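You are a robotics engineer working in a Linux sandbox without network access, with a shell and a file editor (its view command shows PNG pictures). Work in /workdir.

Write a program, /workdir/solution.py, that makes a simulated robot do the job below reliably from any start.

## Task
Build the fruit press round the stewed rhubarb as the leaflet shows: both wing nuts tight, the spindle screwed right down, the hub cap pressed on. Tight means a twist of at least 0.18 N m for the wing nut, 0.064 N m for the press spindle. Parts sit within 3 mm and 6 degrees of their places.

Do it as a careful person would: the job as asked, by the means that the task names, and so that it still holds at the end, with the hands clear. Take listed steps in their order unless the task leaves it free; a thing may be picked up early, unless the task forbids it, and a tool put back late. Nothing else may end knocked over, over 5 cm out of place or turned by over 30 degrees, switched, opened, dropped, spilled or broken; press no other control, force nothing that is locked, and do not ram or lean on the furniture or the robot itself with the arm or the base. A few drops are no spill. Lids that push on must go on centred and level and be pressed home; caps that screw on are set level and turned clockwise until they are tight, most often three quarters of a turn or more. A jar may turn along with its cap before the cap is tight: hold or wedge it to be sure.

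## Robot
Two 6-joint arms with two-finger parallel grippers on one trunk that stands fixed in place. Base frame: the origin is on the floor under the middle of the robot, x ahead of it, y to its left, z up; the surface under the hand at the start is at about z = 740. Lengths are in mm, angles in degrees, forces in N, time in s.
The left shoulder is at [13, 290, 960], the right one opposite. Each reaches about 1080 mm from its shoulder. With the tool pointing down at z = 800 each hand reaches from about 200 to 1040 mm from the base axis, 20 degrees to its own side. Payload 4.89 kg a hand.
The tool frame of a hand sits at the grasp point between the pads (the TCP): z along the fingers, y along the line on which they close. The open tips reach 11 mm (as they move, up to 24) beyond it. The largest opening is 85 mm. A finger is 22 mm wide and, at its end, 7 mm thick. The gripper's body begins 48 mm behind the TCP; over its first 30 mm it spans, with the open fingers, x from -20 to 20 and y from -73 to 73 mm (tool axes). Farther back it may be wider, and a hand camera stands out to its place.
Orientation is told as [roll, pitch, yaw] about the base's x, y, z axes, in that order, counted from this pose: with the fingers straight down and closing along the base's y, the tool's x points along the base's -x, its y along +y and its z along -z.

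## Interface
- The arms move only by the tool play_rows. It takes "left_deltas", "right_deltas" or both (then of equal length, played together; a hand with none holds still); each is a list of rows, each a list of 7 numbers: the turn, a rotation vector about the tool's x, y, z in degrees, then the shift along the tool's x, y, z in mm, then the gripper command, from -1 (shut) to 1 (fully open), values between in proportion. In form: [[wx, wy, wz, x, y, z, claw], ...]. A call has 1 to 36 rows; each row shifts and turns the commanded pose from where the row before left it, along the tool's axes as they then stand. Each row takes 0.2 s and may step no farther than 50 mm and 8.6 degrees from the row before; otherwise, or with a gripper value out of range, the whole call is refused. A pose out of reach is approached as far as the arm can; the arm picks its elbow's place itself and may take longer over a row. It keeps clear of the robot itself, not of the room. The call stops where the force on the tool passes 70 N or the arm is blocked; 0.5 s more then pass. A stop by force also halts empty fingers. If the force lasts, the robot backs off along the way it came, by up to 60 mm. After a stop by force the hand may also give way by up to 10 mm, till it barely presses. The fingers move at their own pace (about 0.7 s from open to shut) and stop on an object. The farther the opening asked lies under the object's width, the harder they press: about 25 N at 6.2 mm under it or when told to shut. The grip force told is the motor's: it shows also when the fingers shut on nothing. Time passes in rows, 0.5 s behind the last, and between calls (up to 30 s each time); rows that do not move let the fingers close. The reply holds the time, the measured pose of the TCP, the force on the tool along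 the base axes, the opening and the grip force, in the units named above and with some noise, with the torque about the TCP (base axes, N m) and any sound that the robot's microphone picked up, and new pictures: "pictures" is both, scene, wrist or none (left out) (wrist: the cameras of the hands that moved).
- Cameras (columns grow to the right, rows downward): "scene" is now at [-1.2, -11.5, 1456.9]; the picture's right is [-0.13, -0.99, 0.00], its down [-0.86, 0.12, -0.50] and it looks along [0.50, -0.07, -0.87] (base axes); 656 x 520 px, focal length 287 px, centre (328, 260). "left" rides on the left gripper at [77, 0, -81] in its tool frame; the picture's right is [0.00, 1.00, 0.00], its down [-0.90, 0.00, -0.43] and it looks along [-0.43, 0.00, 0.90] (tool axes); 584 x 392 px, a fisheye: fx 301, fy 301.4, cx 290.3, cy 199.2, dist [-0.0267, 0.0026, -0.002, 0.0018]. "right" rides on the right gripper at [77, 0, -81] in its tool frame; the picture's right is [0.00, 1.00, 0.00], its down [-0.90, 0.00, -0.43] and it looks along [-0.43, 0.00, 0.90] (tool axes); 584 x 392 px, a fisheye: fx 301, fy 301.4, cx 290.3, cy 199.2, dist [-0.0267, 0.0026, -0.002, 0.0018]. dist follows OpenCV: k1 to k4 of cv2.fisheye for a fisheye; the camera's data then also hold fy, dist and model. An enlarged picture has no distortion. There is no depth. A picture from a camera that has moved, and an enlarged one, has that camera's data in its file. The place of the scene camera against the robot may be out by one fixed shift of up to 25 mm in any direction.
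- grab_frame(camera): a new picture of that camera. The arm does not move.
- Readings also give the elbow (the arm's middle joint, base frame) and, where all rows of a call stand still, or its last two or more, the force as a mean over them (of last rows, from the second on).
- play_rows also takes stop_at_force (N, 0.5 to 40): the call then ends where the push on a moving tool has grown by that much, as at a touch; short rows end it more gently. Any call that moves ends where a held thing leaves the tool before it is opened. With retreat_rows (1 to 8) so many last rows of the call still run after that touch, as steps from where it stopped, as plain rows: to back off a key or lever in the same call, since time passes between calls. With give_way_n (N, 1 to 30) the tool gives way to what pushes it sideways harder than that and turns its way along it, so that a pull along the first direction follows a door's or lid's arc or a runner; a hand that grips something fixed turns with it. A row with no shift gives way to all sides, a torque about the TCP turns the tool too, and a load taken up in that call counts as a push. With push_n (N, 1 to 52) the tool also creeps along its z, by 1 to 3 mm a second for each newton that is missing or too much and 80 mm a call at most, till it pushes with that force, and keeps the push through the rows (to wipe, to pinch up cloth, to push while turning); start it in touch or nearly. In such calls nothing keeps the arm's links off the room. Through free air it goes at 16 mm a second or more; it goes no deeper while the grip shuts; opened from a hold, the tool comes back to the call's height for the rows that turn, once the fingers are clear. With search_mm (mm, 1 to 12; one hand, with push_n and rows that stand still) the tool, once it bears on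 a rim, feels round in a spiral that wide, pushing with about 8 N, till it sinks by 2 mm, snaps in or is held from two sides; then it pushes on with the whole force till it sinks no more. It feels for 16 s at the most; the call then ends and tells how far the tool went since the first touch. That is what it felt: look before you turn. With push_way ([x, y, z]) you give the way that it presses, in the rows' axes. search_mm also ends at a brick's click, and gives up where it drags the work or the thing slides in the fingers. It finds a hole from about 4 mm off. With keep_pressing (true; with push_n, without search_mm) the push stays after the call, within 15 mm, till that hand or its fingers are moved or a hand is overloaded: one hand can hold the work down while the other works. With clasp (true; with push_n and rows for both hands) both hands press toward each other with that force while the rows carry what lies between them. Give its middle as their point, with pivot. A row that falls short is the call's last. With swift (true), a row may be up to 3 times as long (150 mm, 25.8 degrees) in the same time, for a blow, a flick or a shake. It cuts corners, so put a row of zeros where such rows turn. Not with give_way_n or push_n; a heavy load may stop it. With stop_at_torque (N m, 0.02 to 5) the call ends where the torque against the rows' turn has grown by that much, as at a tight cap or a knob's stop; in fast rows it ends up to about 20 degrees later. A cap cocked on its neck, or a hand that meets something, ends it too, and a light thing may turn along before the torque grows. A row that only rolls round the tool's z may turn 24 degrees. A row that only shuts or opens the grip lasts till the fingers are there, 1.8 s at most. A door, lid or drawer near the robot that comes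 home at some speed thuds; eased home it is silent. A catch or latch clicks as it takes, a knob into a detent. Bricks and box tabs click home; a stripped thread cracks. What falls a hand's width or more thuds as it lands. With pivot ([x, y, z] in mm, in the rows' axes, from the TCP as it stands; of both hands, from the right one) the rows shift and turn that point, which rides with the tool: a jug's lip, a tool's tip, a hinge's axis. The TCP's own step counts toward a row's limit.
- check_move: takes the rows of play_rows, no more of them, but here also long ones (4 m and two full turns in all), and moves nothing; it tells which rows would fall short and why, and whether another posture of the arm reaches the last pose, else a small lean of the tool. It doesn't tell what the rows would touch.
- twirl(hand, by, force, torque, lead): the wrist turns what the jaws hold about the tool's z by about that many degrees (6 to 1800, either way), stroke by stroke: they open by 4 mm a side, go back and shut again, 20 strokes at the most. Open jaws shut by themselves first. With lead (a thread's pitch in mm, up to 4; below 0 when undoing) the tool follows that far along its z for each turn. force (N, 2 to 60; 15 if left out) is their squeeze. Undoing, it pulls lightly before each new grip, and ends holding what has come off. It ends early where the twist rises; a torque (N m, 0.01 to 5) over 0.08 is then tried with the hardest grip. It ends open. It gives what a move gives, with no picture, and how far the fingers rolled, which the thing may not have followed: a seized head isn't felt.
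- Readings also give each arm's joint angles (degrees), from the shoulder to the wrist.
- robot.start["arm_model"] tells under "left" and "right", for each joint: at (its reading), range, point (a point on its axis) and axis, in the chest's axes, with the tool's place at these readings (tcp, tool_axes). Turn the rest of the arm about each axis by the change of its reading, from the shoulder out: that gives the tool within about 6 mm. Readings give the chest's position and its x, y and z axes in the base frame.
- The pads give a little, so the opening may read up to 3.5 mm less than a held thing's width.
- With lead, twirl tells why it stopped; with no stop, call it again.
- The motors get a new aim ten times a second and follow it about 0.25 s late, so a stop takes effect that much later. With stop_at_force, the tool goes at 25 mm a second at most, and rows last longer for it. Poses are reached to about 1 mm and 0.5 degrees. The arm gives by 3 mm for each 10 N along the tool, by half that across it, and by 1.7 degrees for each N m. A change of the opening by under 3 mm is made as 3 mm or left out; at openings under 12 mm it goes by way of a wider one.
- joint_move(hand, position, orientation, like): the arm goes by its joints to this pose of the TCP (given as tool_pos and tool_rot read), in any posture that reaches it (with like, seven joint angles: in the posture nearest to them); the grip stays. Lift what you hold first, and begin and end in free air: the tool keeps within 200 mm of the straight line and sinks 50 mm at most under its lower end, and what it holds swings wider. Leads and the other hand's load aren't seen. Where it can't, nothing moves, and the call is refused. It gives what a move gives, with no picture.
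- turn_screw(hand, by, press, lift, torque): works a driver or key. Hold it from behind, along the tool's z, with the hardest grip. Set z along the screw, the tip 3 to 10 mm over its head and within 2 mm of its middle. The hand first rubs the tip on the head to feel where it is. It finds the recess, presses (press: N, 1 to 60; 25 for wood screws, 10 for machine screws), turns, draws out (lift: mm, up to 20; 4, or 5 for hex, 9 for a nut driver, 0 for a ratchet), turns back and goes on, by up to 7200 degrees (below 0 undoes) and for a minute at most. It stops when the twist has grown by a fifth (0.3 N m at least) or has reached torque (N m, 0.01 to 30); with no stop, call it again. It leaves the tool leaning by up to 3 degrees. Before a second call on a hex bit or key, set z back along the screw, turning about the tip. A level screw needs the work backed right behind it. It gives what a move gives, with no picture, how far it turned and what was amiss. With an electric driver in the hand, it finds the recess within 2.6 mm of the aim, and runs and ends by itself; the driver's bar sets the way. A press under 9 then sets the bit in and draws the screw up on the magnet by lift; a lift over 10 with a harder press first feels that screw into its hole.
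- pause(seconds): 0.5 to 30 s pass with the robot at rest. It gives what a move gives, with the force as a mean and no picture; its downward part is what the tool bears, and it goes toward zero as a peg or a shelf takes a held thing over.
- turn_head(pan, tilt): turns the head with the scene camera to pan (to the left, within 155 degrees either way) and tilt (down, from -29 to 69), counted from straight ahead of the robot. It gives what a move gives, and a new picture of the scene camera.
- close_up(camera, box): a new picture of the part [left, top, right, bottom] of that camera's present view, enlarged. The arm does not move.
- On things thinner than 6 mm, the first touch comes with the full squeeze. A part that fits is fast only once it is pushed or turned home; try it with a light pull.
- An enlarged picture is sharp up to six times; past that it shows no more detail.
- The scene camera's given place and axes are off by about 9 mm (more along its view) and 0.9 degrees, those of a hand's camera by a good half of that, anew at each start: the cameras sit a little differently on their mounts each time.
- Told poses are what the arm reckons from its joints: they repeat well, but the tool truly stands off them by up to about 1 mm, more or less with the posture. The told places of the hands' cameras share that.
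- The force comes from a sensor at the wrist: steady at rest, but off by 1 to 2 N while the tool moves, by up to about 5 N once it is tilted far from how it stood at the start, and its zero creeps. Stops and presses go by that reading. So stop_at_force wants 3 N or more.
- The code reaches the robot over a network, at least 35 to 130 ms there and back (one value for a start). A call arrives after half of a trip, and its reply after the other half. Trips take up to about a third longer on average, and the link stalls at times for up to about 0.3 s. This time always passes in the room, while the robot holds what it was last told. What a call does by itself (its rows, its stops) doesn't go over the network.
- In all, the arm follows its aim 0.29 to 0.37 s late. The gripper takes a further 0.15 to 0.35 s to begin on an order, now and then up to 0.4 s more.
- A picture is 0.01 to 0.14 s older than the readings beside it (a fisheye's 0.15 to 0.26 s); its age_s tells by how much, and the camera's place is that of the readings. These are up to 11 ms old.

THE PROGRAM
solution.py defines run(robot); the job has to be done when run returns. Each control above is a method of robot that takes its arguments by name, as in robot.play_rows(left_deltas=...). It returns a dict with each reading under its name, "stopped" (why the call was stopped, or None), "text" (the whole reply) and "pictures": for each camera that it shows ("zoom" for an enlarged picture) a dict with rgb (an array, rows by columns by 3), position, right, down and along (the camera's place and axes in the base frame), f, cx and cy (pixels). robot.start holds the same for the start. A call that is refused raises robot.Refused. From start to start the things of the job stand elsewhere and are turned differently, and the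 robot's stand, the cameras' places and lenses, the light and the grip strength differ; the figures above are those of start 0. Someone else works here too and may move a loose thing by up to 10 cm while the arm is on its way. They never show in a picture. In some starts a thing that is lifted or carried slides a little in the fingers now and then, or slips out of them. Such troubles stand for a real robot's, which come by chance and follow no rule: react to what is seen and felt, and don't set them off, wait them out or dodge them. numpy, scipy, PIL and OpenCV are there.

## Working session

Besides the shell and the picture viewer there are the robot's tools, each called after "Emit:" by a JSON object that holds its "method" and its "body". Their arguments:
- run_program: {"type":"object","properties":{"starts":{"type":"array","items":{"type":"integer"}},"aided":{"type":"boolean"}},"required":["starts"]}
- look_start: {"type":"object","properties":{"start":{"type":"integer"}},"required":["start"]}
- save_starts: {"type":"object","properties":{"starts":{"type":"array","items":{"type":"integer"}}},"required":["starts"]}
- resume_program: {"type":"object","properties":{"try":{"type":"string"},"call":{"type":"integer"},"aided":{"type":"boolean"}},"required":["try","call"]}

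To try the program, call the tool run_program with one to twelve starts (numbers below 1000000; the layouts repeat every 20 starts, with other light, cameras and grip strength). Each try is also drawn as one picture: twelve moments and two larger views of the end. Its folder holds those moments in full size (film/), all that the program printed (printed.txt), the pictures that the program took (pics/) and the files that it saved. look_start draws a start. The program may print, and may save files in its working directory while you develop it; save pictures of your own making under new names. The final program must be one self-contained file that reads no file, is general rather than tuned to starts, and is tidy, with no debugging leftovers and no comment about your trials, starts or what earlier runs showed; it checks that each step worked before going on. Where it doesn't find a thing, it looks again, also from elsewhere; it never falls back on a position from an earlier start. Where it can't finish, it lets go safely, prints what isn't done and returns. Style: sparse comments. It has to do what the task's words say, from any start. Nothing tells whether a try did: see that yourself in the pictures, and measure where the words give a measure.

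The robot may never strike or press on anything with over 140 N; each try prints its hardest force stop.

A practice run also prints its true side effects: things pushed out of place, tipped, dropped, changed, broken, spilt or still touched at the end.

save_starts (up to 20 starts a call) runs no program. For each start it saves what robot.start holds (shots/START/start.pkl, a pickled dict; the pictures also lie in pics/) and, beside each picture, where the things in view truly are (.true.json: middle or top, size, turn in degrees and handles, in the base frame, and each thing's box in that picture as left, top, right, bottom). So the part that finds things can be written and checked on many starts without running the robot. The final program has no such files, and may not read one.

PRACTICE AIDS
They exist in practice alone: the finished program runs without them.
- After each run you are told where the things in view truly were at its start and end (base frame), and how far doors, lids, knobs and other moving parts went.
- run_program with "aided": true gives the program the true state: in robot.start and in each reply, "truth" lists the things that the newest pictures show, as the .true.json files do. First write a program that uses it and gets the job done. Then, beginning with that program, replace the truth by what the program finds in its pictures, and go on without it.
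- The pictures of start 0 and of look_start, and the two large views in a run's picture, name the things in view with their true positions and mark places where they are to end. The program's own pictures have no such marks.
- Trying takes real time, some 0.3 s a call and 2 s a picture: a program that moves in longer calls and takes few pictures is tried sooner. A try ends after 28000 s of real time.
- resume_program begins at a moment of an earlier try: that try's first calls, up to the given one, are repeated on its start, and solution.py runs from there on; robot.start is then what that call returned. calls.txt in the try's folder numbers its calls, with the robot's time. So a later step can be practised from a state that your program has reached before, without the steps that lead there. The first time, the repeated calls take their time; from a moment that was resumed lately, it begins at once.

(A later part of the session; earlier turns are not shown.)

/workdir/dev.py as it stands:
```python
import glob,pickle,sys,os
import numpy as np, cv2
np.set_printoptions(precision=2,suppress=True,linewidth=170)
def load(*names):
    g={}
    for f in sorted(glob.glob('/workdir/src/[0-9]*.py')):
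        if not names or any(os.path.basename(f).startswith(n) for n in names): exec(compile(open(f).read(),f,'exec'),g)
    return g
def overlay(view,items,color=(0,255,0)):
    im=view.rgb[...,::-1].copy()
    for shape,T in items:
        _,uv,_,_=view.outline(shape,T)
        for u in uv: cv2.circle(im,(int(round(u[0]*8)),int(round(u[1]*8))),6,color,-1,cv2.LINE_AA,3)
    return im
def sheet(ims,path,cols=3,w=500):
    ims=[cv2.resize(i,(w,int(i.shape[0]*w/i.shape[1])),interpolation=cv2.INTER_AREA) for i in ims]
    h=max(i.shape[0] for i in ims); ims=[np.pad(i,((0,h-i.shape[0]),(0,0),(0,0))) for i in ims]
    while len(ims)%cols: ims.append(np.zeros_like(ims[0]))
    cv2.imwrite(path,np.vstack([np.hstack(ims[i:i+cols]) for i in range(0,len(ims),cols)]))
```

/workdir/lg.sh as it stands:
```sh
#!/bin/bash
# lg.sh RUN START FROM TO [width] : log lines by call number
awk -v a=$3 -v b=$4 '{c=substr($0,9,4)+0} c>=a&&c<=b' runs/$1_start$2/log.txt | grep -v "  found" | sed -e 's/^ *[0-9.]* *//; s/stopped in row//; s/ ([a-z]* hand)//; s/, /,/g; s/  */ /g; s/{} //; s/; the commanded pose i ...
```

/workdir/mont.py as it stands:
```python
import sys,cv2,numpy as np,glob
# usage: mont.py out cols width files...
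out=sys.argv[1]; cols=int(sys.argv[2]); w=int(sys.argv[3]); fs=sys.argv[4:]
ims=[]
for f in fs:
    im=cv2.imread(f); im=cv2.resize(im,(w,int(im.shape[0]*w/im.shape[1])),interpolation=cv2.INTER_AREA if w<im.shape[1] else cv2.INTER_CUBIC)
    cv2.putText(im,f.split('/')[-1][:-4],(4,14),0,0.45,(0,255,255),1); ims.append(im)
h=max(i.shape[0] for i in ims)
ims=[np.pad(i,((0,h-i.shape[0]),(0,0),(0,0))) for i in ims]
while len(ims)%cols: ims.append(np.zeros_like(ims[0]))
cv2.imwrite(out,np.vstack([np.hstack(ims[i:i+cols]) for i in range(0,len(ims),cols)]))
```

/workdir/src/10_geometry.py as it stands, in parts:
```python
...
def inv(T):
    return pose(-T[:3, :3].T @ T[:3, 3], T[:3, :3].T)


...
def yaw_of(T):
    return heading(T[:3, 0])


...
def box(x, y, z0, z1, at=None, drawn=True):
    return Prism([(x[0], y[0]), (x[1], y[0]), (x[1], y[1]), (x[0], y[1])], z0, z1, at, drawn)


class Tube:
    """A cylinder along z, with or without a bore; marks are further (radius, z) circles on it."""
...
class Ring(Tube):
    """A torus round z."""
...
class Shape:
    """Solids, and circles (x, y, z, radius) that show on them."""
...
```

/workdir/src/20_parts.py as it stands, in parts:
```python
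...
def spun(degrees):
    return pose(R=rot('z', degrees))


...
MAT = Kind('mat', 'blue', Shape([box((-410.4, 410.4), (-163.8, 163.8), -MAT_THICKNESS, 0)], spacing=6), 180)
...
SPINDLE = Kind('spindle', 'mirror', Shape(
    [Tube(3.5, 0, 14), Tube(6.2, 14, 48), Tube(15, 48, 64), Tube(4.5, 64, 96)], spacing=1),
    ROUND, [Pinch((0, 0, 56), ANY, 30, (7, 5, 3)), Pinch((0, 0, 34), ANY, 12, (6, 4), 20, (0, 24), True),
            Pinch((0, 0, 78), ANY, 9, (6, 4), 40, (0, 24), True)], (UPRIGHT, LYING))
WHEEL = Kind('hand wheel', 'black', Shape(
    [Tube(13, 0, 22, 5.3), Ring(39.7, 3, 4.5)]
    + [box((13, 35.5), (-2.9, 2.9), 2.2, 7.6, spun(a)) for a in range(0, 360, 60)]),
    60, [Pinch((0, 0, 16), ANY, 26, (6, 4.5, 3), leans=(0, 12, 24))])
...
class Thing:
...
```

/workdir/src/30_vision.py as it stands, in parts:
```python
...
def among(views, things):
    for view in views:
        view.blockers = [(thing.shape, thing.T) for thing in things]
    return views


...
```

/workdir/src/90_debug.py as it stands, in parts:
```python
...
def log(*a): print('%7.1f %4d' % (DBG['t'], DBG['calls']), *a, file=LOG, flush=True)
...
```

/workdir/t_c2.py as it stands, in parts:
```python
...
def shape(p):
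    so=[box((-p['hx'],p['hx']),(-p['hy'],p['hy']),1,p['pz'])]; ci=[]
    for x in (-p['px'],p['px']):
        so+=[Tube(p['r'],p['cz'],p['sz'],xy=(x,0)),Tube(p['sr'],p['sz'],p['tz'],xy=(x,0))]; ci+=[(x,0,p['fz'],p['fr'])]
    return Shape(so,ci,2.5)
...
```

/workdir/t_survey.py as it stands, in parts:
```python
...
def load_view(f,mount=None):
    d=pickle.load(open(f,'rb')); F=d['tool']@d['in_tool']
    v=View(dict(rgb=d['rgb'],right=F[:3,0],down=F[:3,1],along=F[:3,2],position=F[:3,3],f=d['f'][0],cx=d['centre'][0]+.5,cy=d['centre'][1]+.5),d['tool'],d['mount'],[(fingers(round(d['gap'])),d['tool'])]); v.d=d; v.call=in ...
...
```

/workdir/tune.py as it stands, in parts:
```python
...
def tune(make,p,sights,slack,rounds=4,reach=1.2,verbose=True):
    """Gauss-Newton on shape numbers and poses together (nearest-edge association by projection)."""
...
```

```bash
cd /workdir && cat > sh.sh <<'E'
#!/bin/bash
# sh.sh RUN START cols width call call ... : montage of overlays nearest to these calls
r=runs/$1_start$2; c=$3; w=$4; shift 4; f=""
for n in "$@"; do f="$f $(ls $r/o$(printf %04d $n)_*.jpg | head -1)"; done
python3 mont.py pics/m.png $c $w $f
E
chmod +x sh.sh; ./sh.sh 017 78 4 400 947 950 961 964 891 894 919 922; cat runs/017_start78/printed.txt | head; head -c 600 ds.py
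```

```text
Stopped: the arm fell short
Not fitted: hub cap
from dev import *
import json
G=load('10','15','20','30','35','36'); globals().update(G)
STARTS=(22,23,24,25,26,27,28,30,31,32,33,35)
def truth(s):
    th={}
    for c in ('scene','left','right'):
        for t in json.load(open(f'/workdir/shots/{s%20}/pics/000_{c}.true.json'))['things']: th[(t['name'],tuple(t['centre']))]=t
    return list(th.values())
def base_of(s):
    w=[t for t in truth(s) if 'washer' in t['name']]
    return np.array([w[0]['centre'][0]-55,max(t['centre'][1] for t in w)+170,749.])
def views(s):
    S=pickle.load(open(f'/workdir/runs/014_start{s}/shots.pkl','rb')); M={'le
```

View /workdir/pics/m.png

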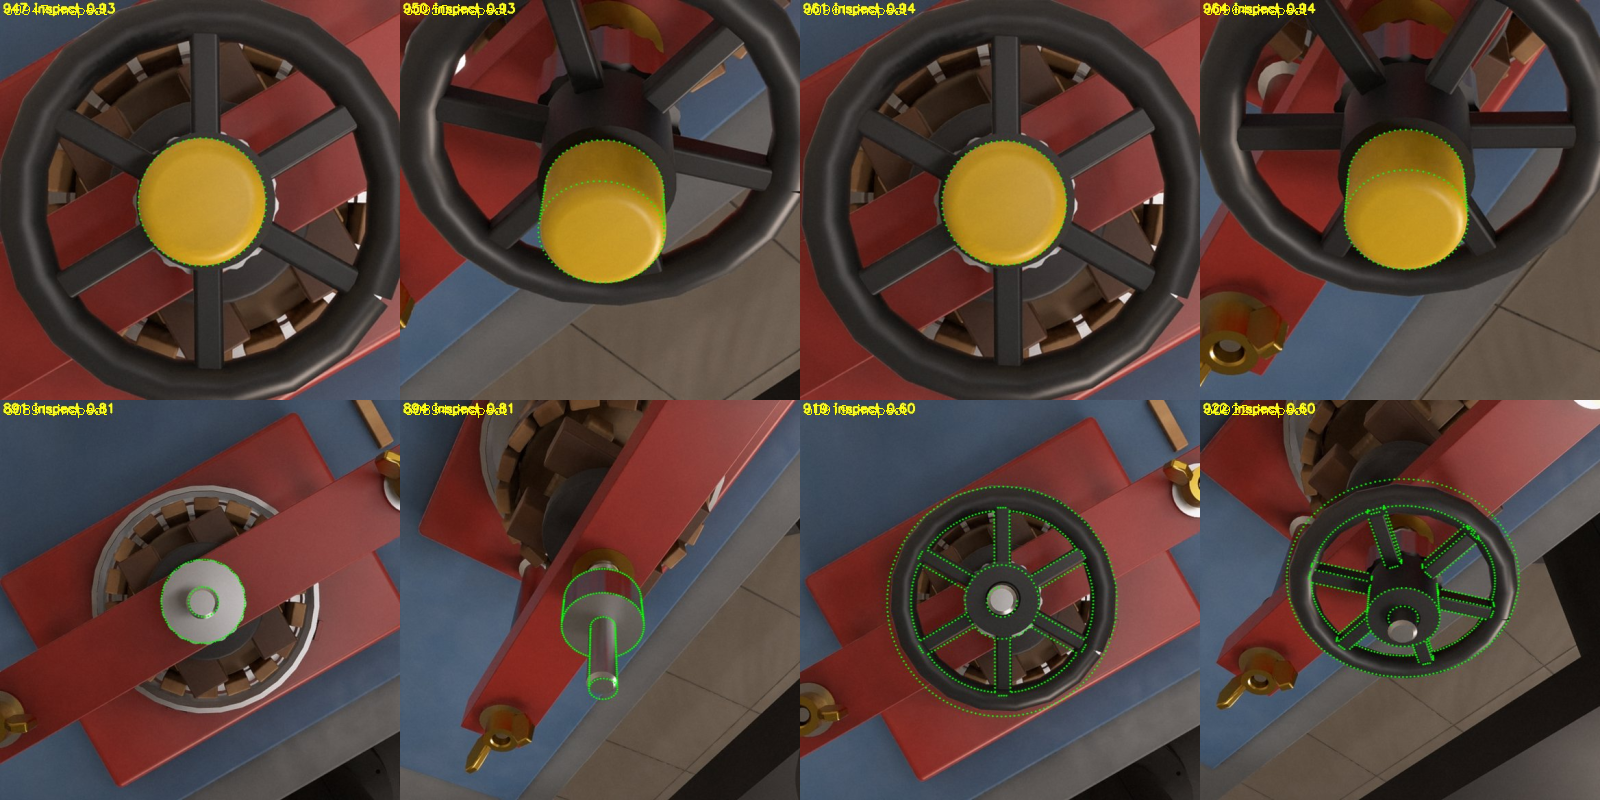

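```bash
cd /workdir && sed -i '1s/.*/from t_survey import */' tune.py && cat > t_shape4.py <<'E'
from tune import *
import re
np.set_printoptions(precision=2,suppress=True)
def sights(kind,runs):
    out=[]
    for d in runs:
        for l in open(d+'/log.txt'):
            m=re.match(r'\s*[\d.]+\s+(\d+) inspect '+kind.name+r' ([\d.]+) \[(.*?)\]',l)
            if not m or float(m.group(2))<0.5: continue
            c=int(m.group(1)); fs=[f for f in sorted(glob.glob(d+'/v*.pkl')) if int(f[-8:-4])<=c][-2:]; nxt=[f for f in sorted(glob.glob(d+'/v*.pkl')) if int(f[-8:-4])>c][:1]
            if not nxt: continue
            vs=[load_view(f) for f in fs]; th=[Thing(KINDS[n],T) for n,T,_ in pickle.load(open(nxt[0],'rb'))['things']]; p=np.array(m.group(3).split(),float)
            t=min((t for t in th if t.kind is kind),key=lambda t:np.linalg.norm(t.T[:3,3]-p))
            if np.linalg.norm(t.T[:3,3]-p)<1: out.append([t.T,among(vs,[o for o in th if o is not t])])
    return out
if __name__=='__main__':
    R=['runs/017_start78']
    S=sights(SPINDLE,R); print(len(S))
    tune(lambda p:Shape([Tube(p[0],0,p[1]),Tube(p[2],p[1],p[3]),Tube(p[4],p[3],p[5]),Tube(p[6],p[5],p[7])],spacing=1),[3.5,14,6.2,48,15,64,4.5,94.5],S,np.array([3,3,3,3,3,3.]),6,1.5)
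    print([T[:3,3] for T,_ in S])
    S=sights(WHEEL,R); print(len(S))
    tune(lambda p:Shape([Tube(p[0],0,p[1],p[2]),Ring(p[3],p[4],p[5])]+[box((p[0],p[3]-p[5]),(-p[6],p[6]),p[7],p[8],spun(a)) for a in range(0,360,60)]),[13,22,5.3,38.6,3.4,3.4,2.9,2.2,7.6],S,np.array([3,3,3,3,3,3.]),6,1.5)
    print([T[:3,3] for T,_ in S])
E
OMP_NUM_THREADS=1 python3 t_shape4.py | awk 'NR==1||NR==7||NR==8||NR==9||NR>=15'
```

```text
5
5 [ 3.91 14.38  5.04 49.52 15.16 65.72  4.93 94.54] 0.909
[array([ 647.  , -141.18,  764.54]), array([ 533.83, -328.05,  763.8 ]), array([ 590.48, -189.25,  749.49]), array([440.22,  -9.68, 888.38]), array([440.45,  -9.5 , 888.49])]
2
5 [13.04 21.69  5.3  37.81  4.94  4.66  2.73  2.33  7.61] 0.912
[array([ 607.96, -283.91,  749.12]), array([440.55,  -9.96, 954.25])]
```

```bash
cd /workdir && ./lg.sh 017 65 350 378 | cut -c1-140| grep -v "^[0-9]* - "; echo; ./lg.sh 017 62 400 424 | cut -c1-140| grep -v "^[0-9]* - "; ./sh.sh 017 65 4 400 351 354 357 362 365 368 374 377
```

```text
350 . r 30 [495.1,-265.3,869.4] [0.2,-9.9,89.7] F [0.2,0.8,-0.3] T [-0.08,0.04,-0.01] gap 84.9 0.0 
351 inspect washer 0.98 [ 494.9 -230.5 757.7] tilt 2.5 yaw -0.0 moved 0.3 2.1 miss 275.7 -162.5 2.5
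351 plan right pinch [0. 0. 1.5] facing 90 lean 0 depth 1.2 [ 495.9 -230.2 782.1] tilt 177.5 yaw 180.0
353 . r 26 [496.6,-229.2,801.5] [-0.5,2.3,-0.1] F [0.2,0.5,-0.5] T [-0.07,0.04,0.0] gap 32.0 0.0 
354 last look 0.98 [ 495. -230.4 757.7] tilt 2.4 yaw -0.0 moved 0.2 0.1
355 . r 3 [496.7,-230.0,793.8] [-0.5,2.4,-0.1] F [0.1,0.7,-0.2] T [-0.09,0.01,0.0] gap 32.0 0.1 
356 . r 3 {force: 3.5} [495.9,-229.8,782.4] [-0.5,2.3,-0.1] F [0.2,0.6,0.0] T [-0.09,0.04,0.0] gap 32.0 0.1 
357 . r 1 [496.0,-229.8,784.1] [-0.4,2.3,-0.1] F [-0.8,0.8,4.2] T [-0.03,0.0,-0.01] gap 0.0 19.1 
358 . r 1 [496.0,-229.8,784.2] [-0.5,2.3,-0.1] F [0.1,0.3,-0.4] T [-0.04,0.03,-0.02] gap 32.0 0.1 
359 . r 4 [497.0,-229.9,807.8] [-0.5,2.3,-0.1] F [0.1,0.7,-0.8] T [-0.1,0.02,-0.02] gap 32.0 0.0 
359 TROUBLE in pick : the fingers missed the washer
361 . r 22 [504.3,-263.6,830.7] [0.0,25.6,-74.9] F [0.2,0.4,-0.3] T [0.0,0.05,-0.02] gap 85.1 0.1 
364 . r 30 [495.4,-265.3,870.1] [-0.2,-9.5,90.1] F [0.5,0.7,-0.6] T [-0.07,0.08,-0.03] gap 85.1 0.0 
365 inspect washer 0.91 [ 494.9 -233. 757.3] tilt 4.1 yaw -0.0 moved 2.7 2.1 miss 278.2 -162.9 4.1
365 plan right pinch [0. 0. 1.5] facing 90 lean 0 depth 1.2 [ 496.6 -233.3 781.7] tilt 175.9 yaw 180.0
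367 . r 26 [498.0,-233.3,802.5] [0.8,4.0,0.1] F [0.3,0.4,0.2] T [-0.04,0.04,-0.01] gap 32.0 0.0 
368 last look 0.88 [ 495. -233.1 757.3] tilt 4.0 yaw -0.0 moved 0.2 0.1
369 . r 3 [497.3,-233.3,793.7] [0.3,4.1,0.1] F [-0.4,1.0,-0.1] T [-0.12,-0.05,-0.01] gap 32.0 0.1 
370 . r 4 {force: 3.5} [497.2,-233.4,781.7] [0.8,4.1,-0.4] F [-0.1,0.6,-0.2] T [-0.08,-0.01,-0.01] gap 32.0 0.1 
371 . r 1 [497.5,-233.0,784.1] [0.9,3.9,-0.4] F [-0.3,1.5,5.7] T [0.05,0.03,-0.02] gap 0.0 18.9 
372 . r 1 [497.6,-233.2,784.0] [0.8,4.1,-0.4] F [0.0,0.1,-0.5] T [0.0,0.01,-0.03] gap 32.0 0.1 
373 . r 4 [498.6,-233.8,806.6] [0.8,4.1,-0.4] F [0.2,0.2,-0.8] T [-0.03,0.04,-0.03] gap 32.0 0.1 
373 TROUBLE in pick : the fingers missed the washer
375 . r 21 [512.0,-263.4,829.3] [0.1,25.4,-60.1] F [-0.1,0.3,-0.5] T [0.02,0.01,-0.03] gap 85.1 0.0 
378 . r 24 [526.1,-215.8,869.4] [-0.1,-9.4,-150.5] F [-0.1,0.3,-0.3] T [-0.04,-0.01,-0.02] gap 85.1 0.1 

400 . r 3 {force: 3.5} [395.2,-179.1,780.3] [-0.3,0.8,-0.2] F [0.0,-0.1,-0.4] T [0.02,-0.02,0.01] gap 31.1 0.0 
401 . r 1 [395.2,-179.1,780.4] [-0.3,0.8,-0.2] F [-0.4,0.2,-0.2] T [-0.01,-0.06,0.02] gap 23.9 42.1 
402 . r 5 [394.8,-179.3,805.2] [-0.3,0.8,-0.2] F [-0.1,0.4,-1.8] T [-0.05,-0.02,-0.01] gap 23.9 43.5 
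403 hold 0.91 shift [-0.2 -0.2 -0.1] turn [-0.1 -0.1 -0. ] gap 23.9
405 . r 15 [509.7,-108.4,786.0] [-0.1,0.5,-0.2] F [-0.1,0.0,-0.6] T [0.0,-0.02,0.01] gap 23.9 42.8 
406 hold 0.88 shift [-0. 0.3 0.1] turn [ 0. -0.3 0. ] gap 23.9
407 . r 3 [510.0,-109.3,780.2] [-0.1,0.5,-0.2] F [0.3,0.2,-0.4] T [-0.03,0.03,0.01] gap 23.9 43.1 
408 . r 3 [509.6,-109.3,772.7] [0.3,0.0,-0.2] F [-0.3,1.0,-0.1] T [-0.15,-0.04,0.01] gap 23.9 42.2 
409 . r 3 {force: 4} [509.6,-109.3,772.7] [0.3,0.0,-0.2] F [0.4,1.2,-0.1] T [-0.12,0.05,0.02] gap 23.9 42.3 STOP 2: the force on the tool ch
410 . r 3 {force: 4} [509.5,-109.3,772.7] [0.3,0.0,-0.2] F [0.8,1.2,-0.2] T [-0.15,0.1,0.02] gap 23.9 42.6 STOP 2: the force on the tool cha
410 TROUBLE in lower : the washer does not go down
411 . r 5 [509.5,-109.4,798.2] [0.3,0.0,-0.2] F [-0.7,-0.1,-1.2] T [0.03,-0.11,-0.01] gap 23.9 42.5 
412 hold 0.88 shift [ 0.1 -0.1 0.2] turn [-0. 0. -0.] gap 23.9
414 . r 8 [509.3,-108.3,787.1] [0.3,0.0,-0.2] F [-0.6,0.1,-0.5] T [0.0,-0.1,0.01] gap 23.9 42.6 
415 hold 0.86 shift [-0.1 -0.2 -0.1] turn [-0. -0.3 -0. ] gap 23.9
416 . r 3 [509.4,-108.5,779.6] [-0.3,0.7,-0.2] F [-0.1,0.4,0.0] T [-0.04,-0.01,0.01] gap 23.9 42.7 
417 . r 3 [509.5,-108.4,773.1] [-0.3,0.7,-0.2] F [0.5,0.0,-1.1] T [-0.01,0.05,0.02] gap 23.9 42.8 
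418 . r 3 {force: 4} [509.6,-108.2,773.0] [-0.3,0.7,-0.2] F [0.4,0.2,-0.2] T [-0.01,0.02,0.01] gap 23.9 43.0 STOP 3: the force on the tool c
419 . r 3 {force: 4} [509.7,-108.3,773.0] [-0.3,0.7,-0.2] F [-0.3,0.1,-0.4] T [-0.02,-0.08,0.01] gap 23.9 43.0 STOP 2: the force on the tool
419 TROUBLE in lower : the washer does not go down
420 . r 36 {force: 4} [509.7,-108.3,773.0] [-0.3,0.7,-0.2] F [-0.8,0.1,-0.1] T [-0.01,-0.15,0.01] gap 23.9 43.1 STOP 2: the force on the too
421 . r 1 [509.7,-109.2,773.0] [-0.2,1.2,-0.2] F [-0.2,0.5,-1.1] T [-0.08,-0.02,0.01] gap 31.7 0.1 
422 . r 5 [510.6,-108.5,808.2] [-0.2,1.2,-0.2] F [-0.6,-0.1,-1.1] T [0.03,-0.09,0.0] gap 31.7 0.0 
424 . r 26 [380.1,-701.2,1098.4] [0.0,0.4,-45.2] F [0.0,0.8,-1.6] T [-0.09,0.0,0.0] gap 31.7 0.1 
424 END done 10 wall 902 cpu 85ls: cannot access 'runs/017_start65/o0357_*.jpg': No such file or directory
ls: cannot access 'runs/017_start65/o0374_*.jpg': No such file or directory
ls: cannot access 'runs/017_start65/o0377_*.jpg': No such file or directory
```

View /workdir/pics/m.png

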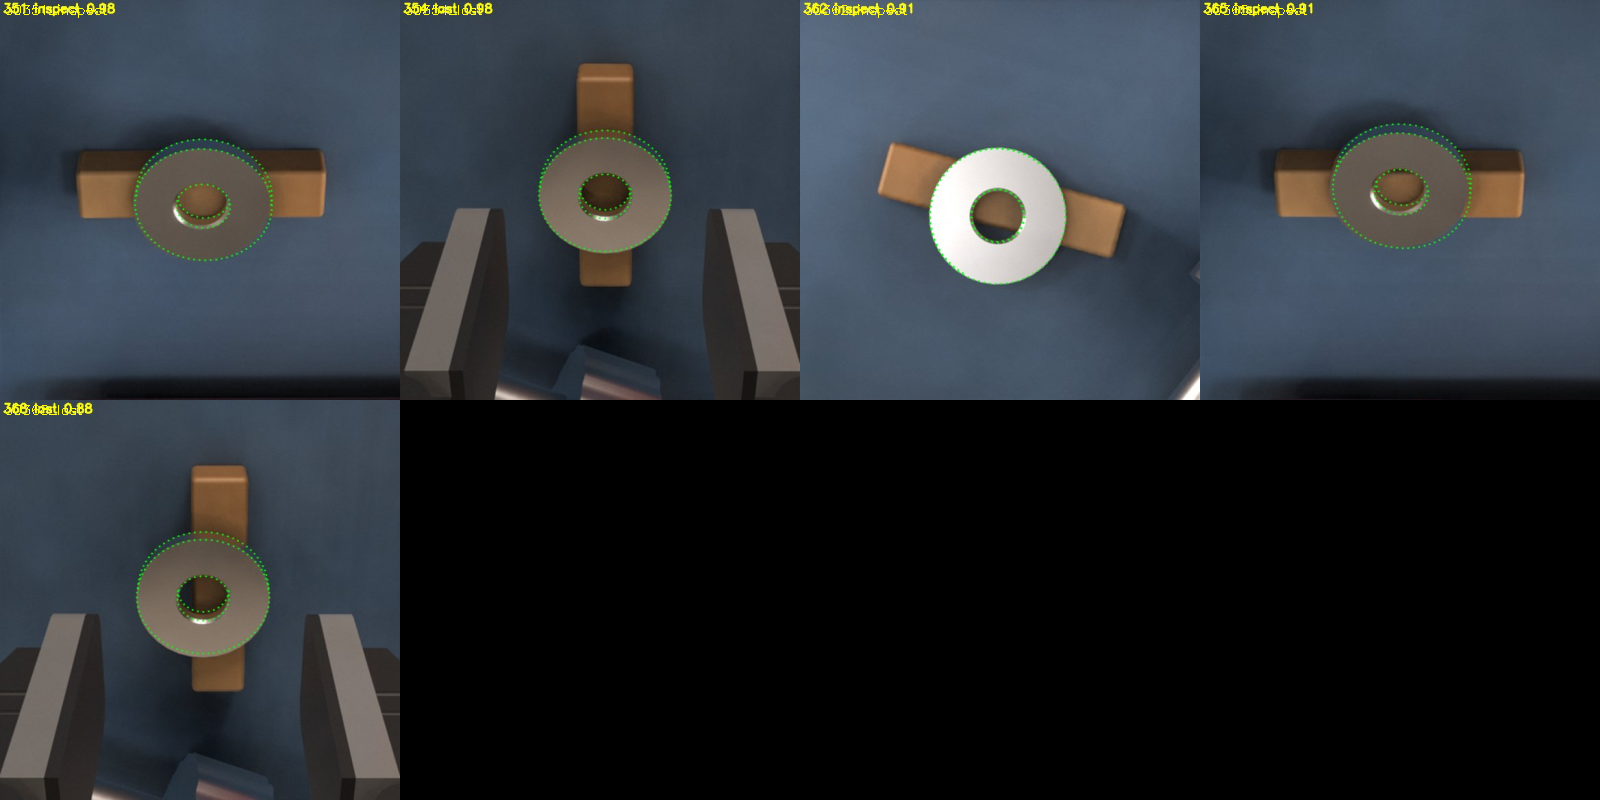

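```bash
cd /workdir && f() { ./lg.sh 017 $1 $2 $3 | cut -c1-150| grep -v "^[0-9]* - "; echo; }; f 78 376 390; f 61 558 567; f 72 483 500; f 62 255 270
```

```text
376 . r 12 [496.0,-240.0,802.1] [0.2,-0.6,0.2] F [0.7,-0.5,0.6] T [0.05,0.13,0.03] gap 31.2 0.0 
377 last look 0.98 [ 495.1 -240. 757. ] tilt 0.7 yaw -0.0 moved 0.1 0.0
378 . r 3 [495.2,-240.1,792.9] [0.7,-0.1,0.2] F [-0.1,-0.2,0.9] T [0.0,-0.01,0.04] gap 31.2 0.1 
379 . r 4 {force: 3.5} [494.9,-240.6,779.9] [0.3,-0.6,-0.3] F [0.6,0.0,0.6] T [-0.01,0.1,0.03] gap 31.2 0.1 
380 . r 1 [494.9,-240.7,779.8] [0.2,-0.6,-0.3] F [0.3,0.2,0.4] T [-0.06,0.05,0.03] gap 24.0 21.7 
381 . r 5 [494.8,-240.8,804.9] [0.2,-0.6,-0.3] F [0.6,0.0,0.5] T [-0.02,0.09,0.0] gap 24.0 21.8 
382 hold 0.96 shift [0.1 0.2 0.1] turn [ 0.1 -0.3 0. ] gap 24.0
384 . r 10 [409.6,-233.3,786.9] [-0.2,-0.1,-0.3] F [1.0,0.1,0.5] T [-0.02,0.15,0.02] gap 24.0 22.2 
385 hold 0.94 shift [-0.2 -0.2 -0.2] turn [ 0.1 -0. 0. ] gap 24.0
386 . r 3 [409.8,-233.4,780.8] [-0.2,-0.1,-0.3] F [0.5,-0.4,0.5] T [0.01,0.05,0.05] gap 24.0 22.1 
387 . r 3 [409.7,-233.4,774.1] [-0.2,0.4,-0.3] F [-0.2,-0.2,1.2] T [0.01,-0.05,0.03] gap 24.0 21.8 
388 . r 3 {force: 4} [410.0,-233.0,773.1] [-0.2,0.4,-0.3] F [0.1,-0.4,1.2] T [0.04,-0.03,0.03] gap 24.0 22.3 STOP 3: the force on the tool changed by 
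389 . r 3 {force: 4} [410.0,-233.0,773.1] [-0.2,0.4,-0.3] F [0.2,-0.4,1.0] T [0.06,-0.02,0.03] gap 24.0 21.9 STOP 2: the force on the tool changed by 
389 TROUBLE in lower : the washer does not go down
390 . r 5 [410.1,-233.4,797.7] [-0.2,0.4,-0.3] F [0.5,0.2,-0.8] T [-0.06,0.07,0.03] gap 24.0 22.1 

559 . r 20 [453.0,-465.9,835.7] [0.1,-9.2,-89.9] F [0.9,0.2,0.1] T [0.01,0.11,-0.02] gap 84.7 0.2 
560 inspect wing nut 0.97 [ 449.6 -476. 754.5] tilt 122.9 yaw 20.5 moved 1.2 0.7 miss 324.8 -193.8 123.0
560 plan right pinch [ 0. 0. 17.] facing 0 lean -12 depth 3 [ 453.1 -485.6 764.3] tilt 168.0 yaw 110.5
562 . r 13 [451.9,-480.2,792.2] [0.3,-11.9,-69.6] F [0.7,0.4,0.7] T [-0.02,0.09,-0.01] gap 48.8 0.2 
563 last look 0.90 [ 449.4 -476.7 754.5] tilt 122.9 yaw 20.5 moved 0.6 0.0
564 . r 4 [451.6,-483.9,776.3] [-0.3,-12.1,-69.5] F [0.6,0.5,0.7] T [-0.04,0.08,-0.01] gap 48.8 0.1 
565 . r 5 {force: 3.5} [452.1,-484.5,772.4] [-0.3,-12.0,-69.4] F [0.5,0.7,0.6] T [-0.09,0.09,-0.02] gap 48.8 0.1 STOP 3: the force on the tool changed
566 . r 4 [450.5,-479.6,797.3] [-0.3,-12.1,-69.4] F [0.6,0.5,-0.4] T [-0.04,0.08,-0.03] gap 48.8 0.1 
566 TROUBLE in pick : the fingers did not get round the wing nut

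484 . r 26 [397.3,-375.2,837.0] [0.1,25.8,44.9] F [0.1,1.5,1.1] T [-0.16,-0.06,0.08] gap 85.2 0.1 
487 . r 28 [377.3,-382.0,841.9] [-0.3,-9.5,-104.9] F [0.0,0.5,-0.3] T [-0.08,-0.01,-0.01] gap 85.2 0.0 
488 inspect wing nut 0.88 [ 365.4 -394.4 756.1] tilt 87.6 yaw 56.3 moved 1.1 9.3 miss 392.3 -184.0 87.6
488 plan right pinch [ 0. 0. 17.] facing 180 lean 0 depth 8.5 [ 379.4 -404. 770.8] tilt 180.0 yaw -33.7
490 . r 36 [378.0,-404.5,835.4] [0.1,0.2,146.4] F [0.2,0.6,-0.2] T [-0.1,0.04,-0.02] gap 49.2 0.1 
491 . r 7 [378.2,-404.7,795.6] [0.1,0.2,146.3] F [-0.4,-0.2,0.0] T [0.04,-0.03,0.01] gap 49.2 0.1 
492 last look 0.96 [ 364.6 -393.6 756.2] tilt 87.7 yaw 56.6 moved 1.1 0.3
493 . r 3 [378.7,-402.6,782.6] [0.1,0.2,146.3] F [-0.9,-0.3,-0.1] T [0.02,-0.12,0.01] gap 49.2 0.1 
494 . r 4 {force: 3.5} [378.8,-402.9,770.4] [-0.2,-0.4,146.8] F [-0.1,1.0,0.8] T [-0.12,-0.05,0.02] gap 49.2 0.1 STOP 4: the force on the tool changed
495 . r 1 [378.8,-403.0,771.0] [-0.1,-0.3,146.8] F [-1.5,1.0,2.5] T [-0.16,-0.13,-0.04] gap 45.2 0.3 
496 . r 1 [378.4,-402.8,772.0] [-0.1,-0.3,146.8] F [-1.2,0.8,-0.4] T [-0.09,-0.11,0.0] gap 41.2 28.1 STOP 1: the force on the tool passed its limit at
496 TROUBLE in pick : 1: the force on the tool passed its limit at 73 N 
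498 . r 21 [391.2,-369.8,837.9] [-0.5,25.7,59.8] F [-0.1,1.4,1.0] T [-0.14,-0.05,0.07] gap 84.8 0.1 

255 . r 21 [390.7,-426.8,835.6] [-0.2,25.0,44.9] F [-0.2,0.8,-0.5] T [-0.13,0.0,0.08] gap 85.1 0.1 
258 . r 20 [382.2,-466.2,838.9] [-0.1,-9.4,134.9] F [0.0,0.4,-0.2] T [-0.04,0.0,0.0] gap 85.1 0.1 
259 inspect pressure pad 0.85 [ 367.1 -450.6 739.5] tilt 1.4 yaw -0.0 moved 0.8 2.3 miss 441.5 -133.7 1.5
259 plan right pinch [0. 0. 7.] facing 210 lean 0 depth 4.5 [ 366.6 -450.6 761.5] tilt 178.6 yaw -60.0
261 . r 13 [366.6,-450.6,781.5] [-1.4,0.6,120.1] F [-0.2,-0.3,0.0] T [0.04,-0.03,0.01] gap 65.2 0.1 
262 last look 0.91 [ 367.1 -449.8 739.5] tilt 1.5 yaw -0.1 moved 0.8 0.1
263 . r 3 [365.8,-449.6,773.5] [-1.1,1.0,119.6] F [0.8,0.7,0.1] T [-0.11,0.11,0.0] gap 65.2 0.1 
264 . r 5 {force: 3.5} [367.2,-450.2,758.4] [-1.0,0.9,120.1] F [0.7,0.1,0.8] T [-0.06,0.05,0.01] gap 65.2 0.3 STOP 5: the force on the tool changed by
265 . r 1 [368.0,-450.7,760.1] [-0.6,1.0,120.0] F [4.1,-1.7,-1.7] T [0.14,0.38,0.0] gap 57.2 42.5 STOP 1: the force on the tool passed its limit at 70
265 TROUBLE in pick : 1: the force on the tool passed its limit at 70 N 
266 . r 1 [367.8,-450.8,760.0] [-0.7,1.0,120.0] F [-0.2,0.6,-1.0] T [-0.1,-0.03,-0.01] gap 65.5 0.0 
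268 . r 13 [357.1,-416.4,834.6] [-0.2,25.7,105.3] F [-0.1,0.5,0.4] T [-0.09,0.01,0.02] gap 85.1 0.1 
```

```bash
cd /workdir && cat > t_mat.py <<'E'
from t_survey import *
for d in sorted(glob.glob('runs/01[67]_start*')):
    S=pickle.load(open(d+'/state00.pkl','rb')); B=S['things'][0][1]; L=inv(B)@S['mat']; print(d[-2:],L[:3,3].round(1),round(yaw_of(L),2),round(yaw_of(B),2),B[:3,3].round(1),end=' | ')
v=load_view('runs/017_start61/v0563.pkl'); v2=load_view('runs/017_start61/v0557.pkl'); v3=load_view('runs/017_start61/v0560.pkl')
sheet([overlay(x,[(Shape(MAT.shape.solids,spacing=1),x.d['mat'])]) for x in (v,v2,v3)],'pics/m.png',3,450)
E
OMP_NUM_THREADS=1 python3 t_mat.py; ./lg.sh 017 72 500 700 | grep "TROUBLE\|inspect\|plan\|limit\|hold" | cut -c1-150 | head -30
```

```text
50 [ 0.1 43.8 -1.4] 0.03 -90.06 [390.2 -10.1 748.7] | 51 [-2.8 44.5  3.9] 0.04 -90.07 [339.4 -10.4 749.5] | 52 [-0.9 44.3 -0.9] 0.06 -90.1 [ 341.  -110.   750.6] | 53 [-2.1 44.8 -3.7] -0.06 -90.11 [439.4 -10.5 749.1] | 54 [ 0.1 44.8 -3.8] 0.09 -90.0 [ 389.4 -110.   749.1] | 55 [-1.2 44.8 -3.5] 0.03 -89.95 [390.4 -10.5 750.7] | 56 [-0.6 44.6  0.5] -0.1 -89.98 [339.8 -60.2 749.2] | 57 [-2.  43.9  0.3] 0.09 -89.99 [490.8 -59.6 749.6] | 58 [-1.  44.6 -1.1] 0.16 -90.11 [440.2 -10.5 749.8] | 59 [-1.1 43.5 -1. ] 0.21 -90.09 [390.1 -59.4 749.8] | 61 [-1.2 44.5 -2.1] 0.11 -90.05 [440.3 -60.  750.8] | 62 [-1.  44.7 -4.3] 0.12 -90.07 [339.6 -10.  749.3] | 65 [ 1.6 43.5 -1.3] 0.13 -90.09 [440.2 -60.3 750.1] | 72 [-1.9 44.3 -1.8] -0.08 -89.94 [ 340.4 -109.7  749.2] | 78 [-1.5 45.  -3.8] -0.05 -89.98 [439.9 -10.1 749.8] | 79 [ 0.8 44.3 -2.2] 0.08 -90.03 [389.8 -60.  749.9] | 502 inspect wing nut 0.94 [ 390.8 -402.2 762.8] tilt 122.9 yaw 35.5 moved 28.3 41.9 miss 403.7 -183.7 122.9
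502 plan right pinch [ 0. 0. 17.] facing 180 lean 0 depth 4.5 [ 399.1 -413.8 771.5] tilt 180.0 yaw -54.5
512 hold 0.97 shift [-0.1 -0.3 0. ] turn [ 0.1 -0.3 -0. ] gap 42.0
515 hold 0.96 shift [0. 0.2 0.1] turn [-0.1 -0.1 0.1] gap 42.0
526 inspect wing nut 0.98 [ 405.3 -425.6 762.4] tilt 123.3 yaw 35.4 moved 0.7 0.6 miss 429.1 -184.1 123.3
526 plan right pinch [ 0. 0. 17.] facing 180 lean 0 depth 4.5 [ 413.5 -437.2 771. ] tilt 180.0 yaw -54.6
536 hold 0.98 shift [-0.4 0.2 -0.3] turn [ 0.1 0. -0.1] gap 42.0
539 hold 0.97 shift [ 0. -0.2 0. ] turn [ 0. 0. -0.] gap 42.0
550 inspect wing nut 0.98 [ 405.1 -425.9 762.8] tilt 123.1 yaw 35.1 moved 0.9 0.6 miss 429.4 -183.7 123.1
550 plan right pinch [ 0. 0. 17.] facing 180 lean 0 depth 4.5 [ 413.2 -437.6 771.5] tilt 180.0 yaw -54.9
560 hold 0.96 shift [ 0.1 -0.2 0.2] turn [ 0. -0.1 -0. ] gap 42.0
563 hold 0.96 shift [ 0. -0. 0.1] turn [-0.1 -0. 0.1] gap 42.0
574 inspect wing nut 0.98 [ 405.7 -425.6 762.9] tilt 123.1 yaw 35.0 moved 1.0 0.2 miss 429.2 -183.6 123.1
574 plan right pinch [ 0. 0. 17.] facing 180 lean 0 depth 6 [ 413.7 -437.4 770.1] tilt 180.0 yaw -55.0
584 hold 0.95 shift [-0.5 -0.1 -0.4] turn [-0. 0.1 0.1] gap 42.0
587 hold 1.00 shift [-0. 0. 0.1] turn [-0.2 0.9 0.2] gap 42.0
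598 inspect wing nut 0.97 [ 405.1 -426. 762.5] tilt 123.2 yaw 35.3 moved 1.7 0.3 miss 429.4 -184.1 123.2
598 plan right pinch [ 0. 0. 17.] facing 180 lean 0 depth 4.5 [ 413.3 -437.6 771.1] tilt 180.0 yaw -54.7
608 hold 0.96 shift [-0.3 -0.2 -0.2] turn [ 0. 0.1 -0. ] gap 42.0
611 hold 0.98 shift [ 0.1 -0.1 0.2] turn [-0. -0.3 0. ] gap 42.0
622 inspect wing nut 0.98 [ 405. -426. 763.1] tilt 123.4 yaw 35.1 moved 0.7 0.5 miss 429.4 -183.4 123.4
622 plan right pinch [ 0. 0. 17.] facing 180 lean 0 depth 6 [ 413.1 -437.7 770.2] tilt 180.0 yaw -54.9
632 hold 0.95 shift [-0.7 0.2 -0.3] turn [-0. -0.9 -0.1] gap 42.0
635 hold 0.99 shift [ 0.1 -0.3 0.3] turn [ 0.2 -0. -0.2] gap 42.0
646 inspect wing nut 0.98 [ 404.8 -425. 762.6] tilt 123.0 yaw 34.8 moved 1.1 0.5 miss 428.4 -183.8 123.0
646 plan right pinch [ 0. 0. 17.] facing 180 lean 0 depth 4.5 [ 412.9 -436.7 771.3] tilt 180.0 yaw -55.2
656 hold 0.97 shift [ 0.1 -0.2 0.1] turn [ 0.1 -0.1 -0.1] gap 42.0
659 hold 0.97 shift [ 0.3 -0.1 0.2] turn [-0. 0. 0.] gap 42.0
670 inspect wing nut 0.99 [ 404.7 -425.7 762.6] tilt 123.4 yaw 34.9 moved 0.6 0.5 miss 429.1 -183.9 123.4
670 plan right pinch [ 0. 0. 17.] facing 180 lean 0 depth 4.5 [ 412.8 -437.4 771.2] tilt 180.0 yaw -55.1
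```

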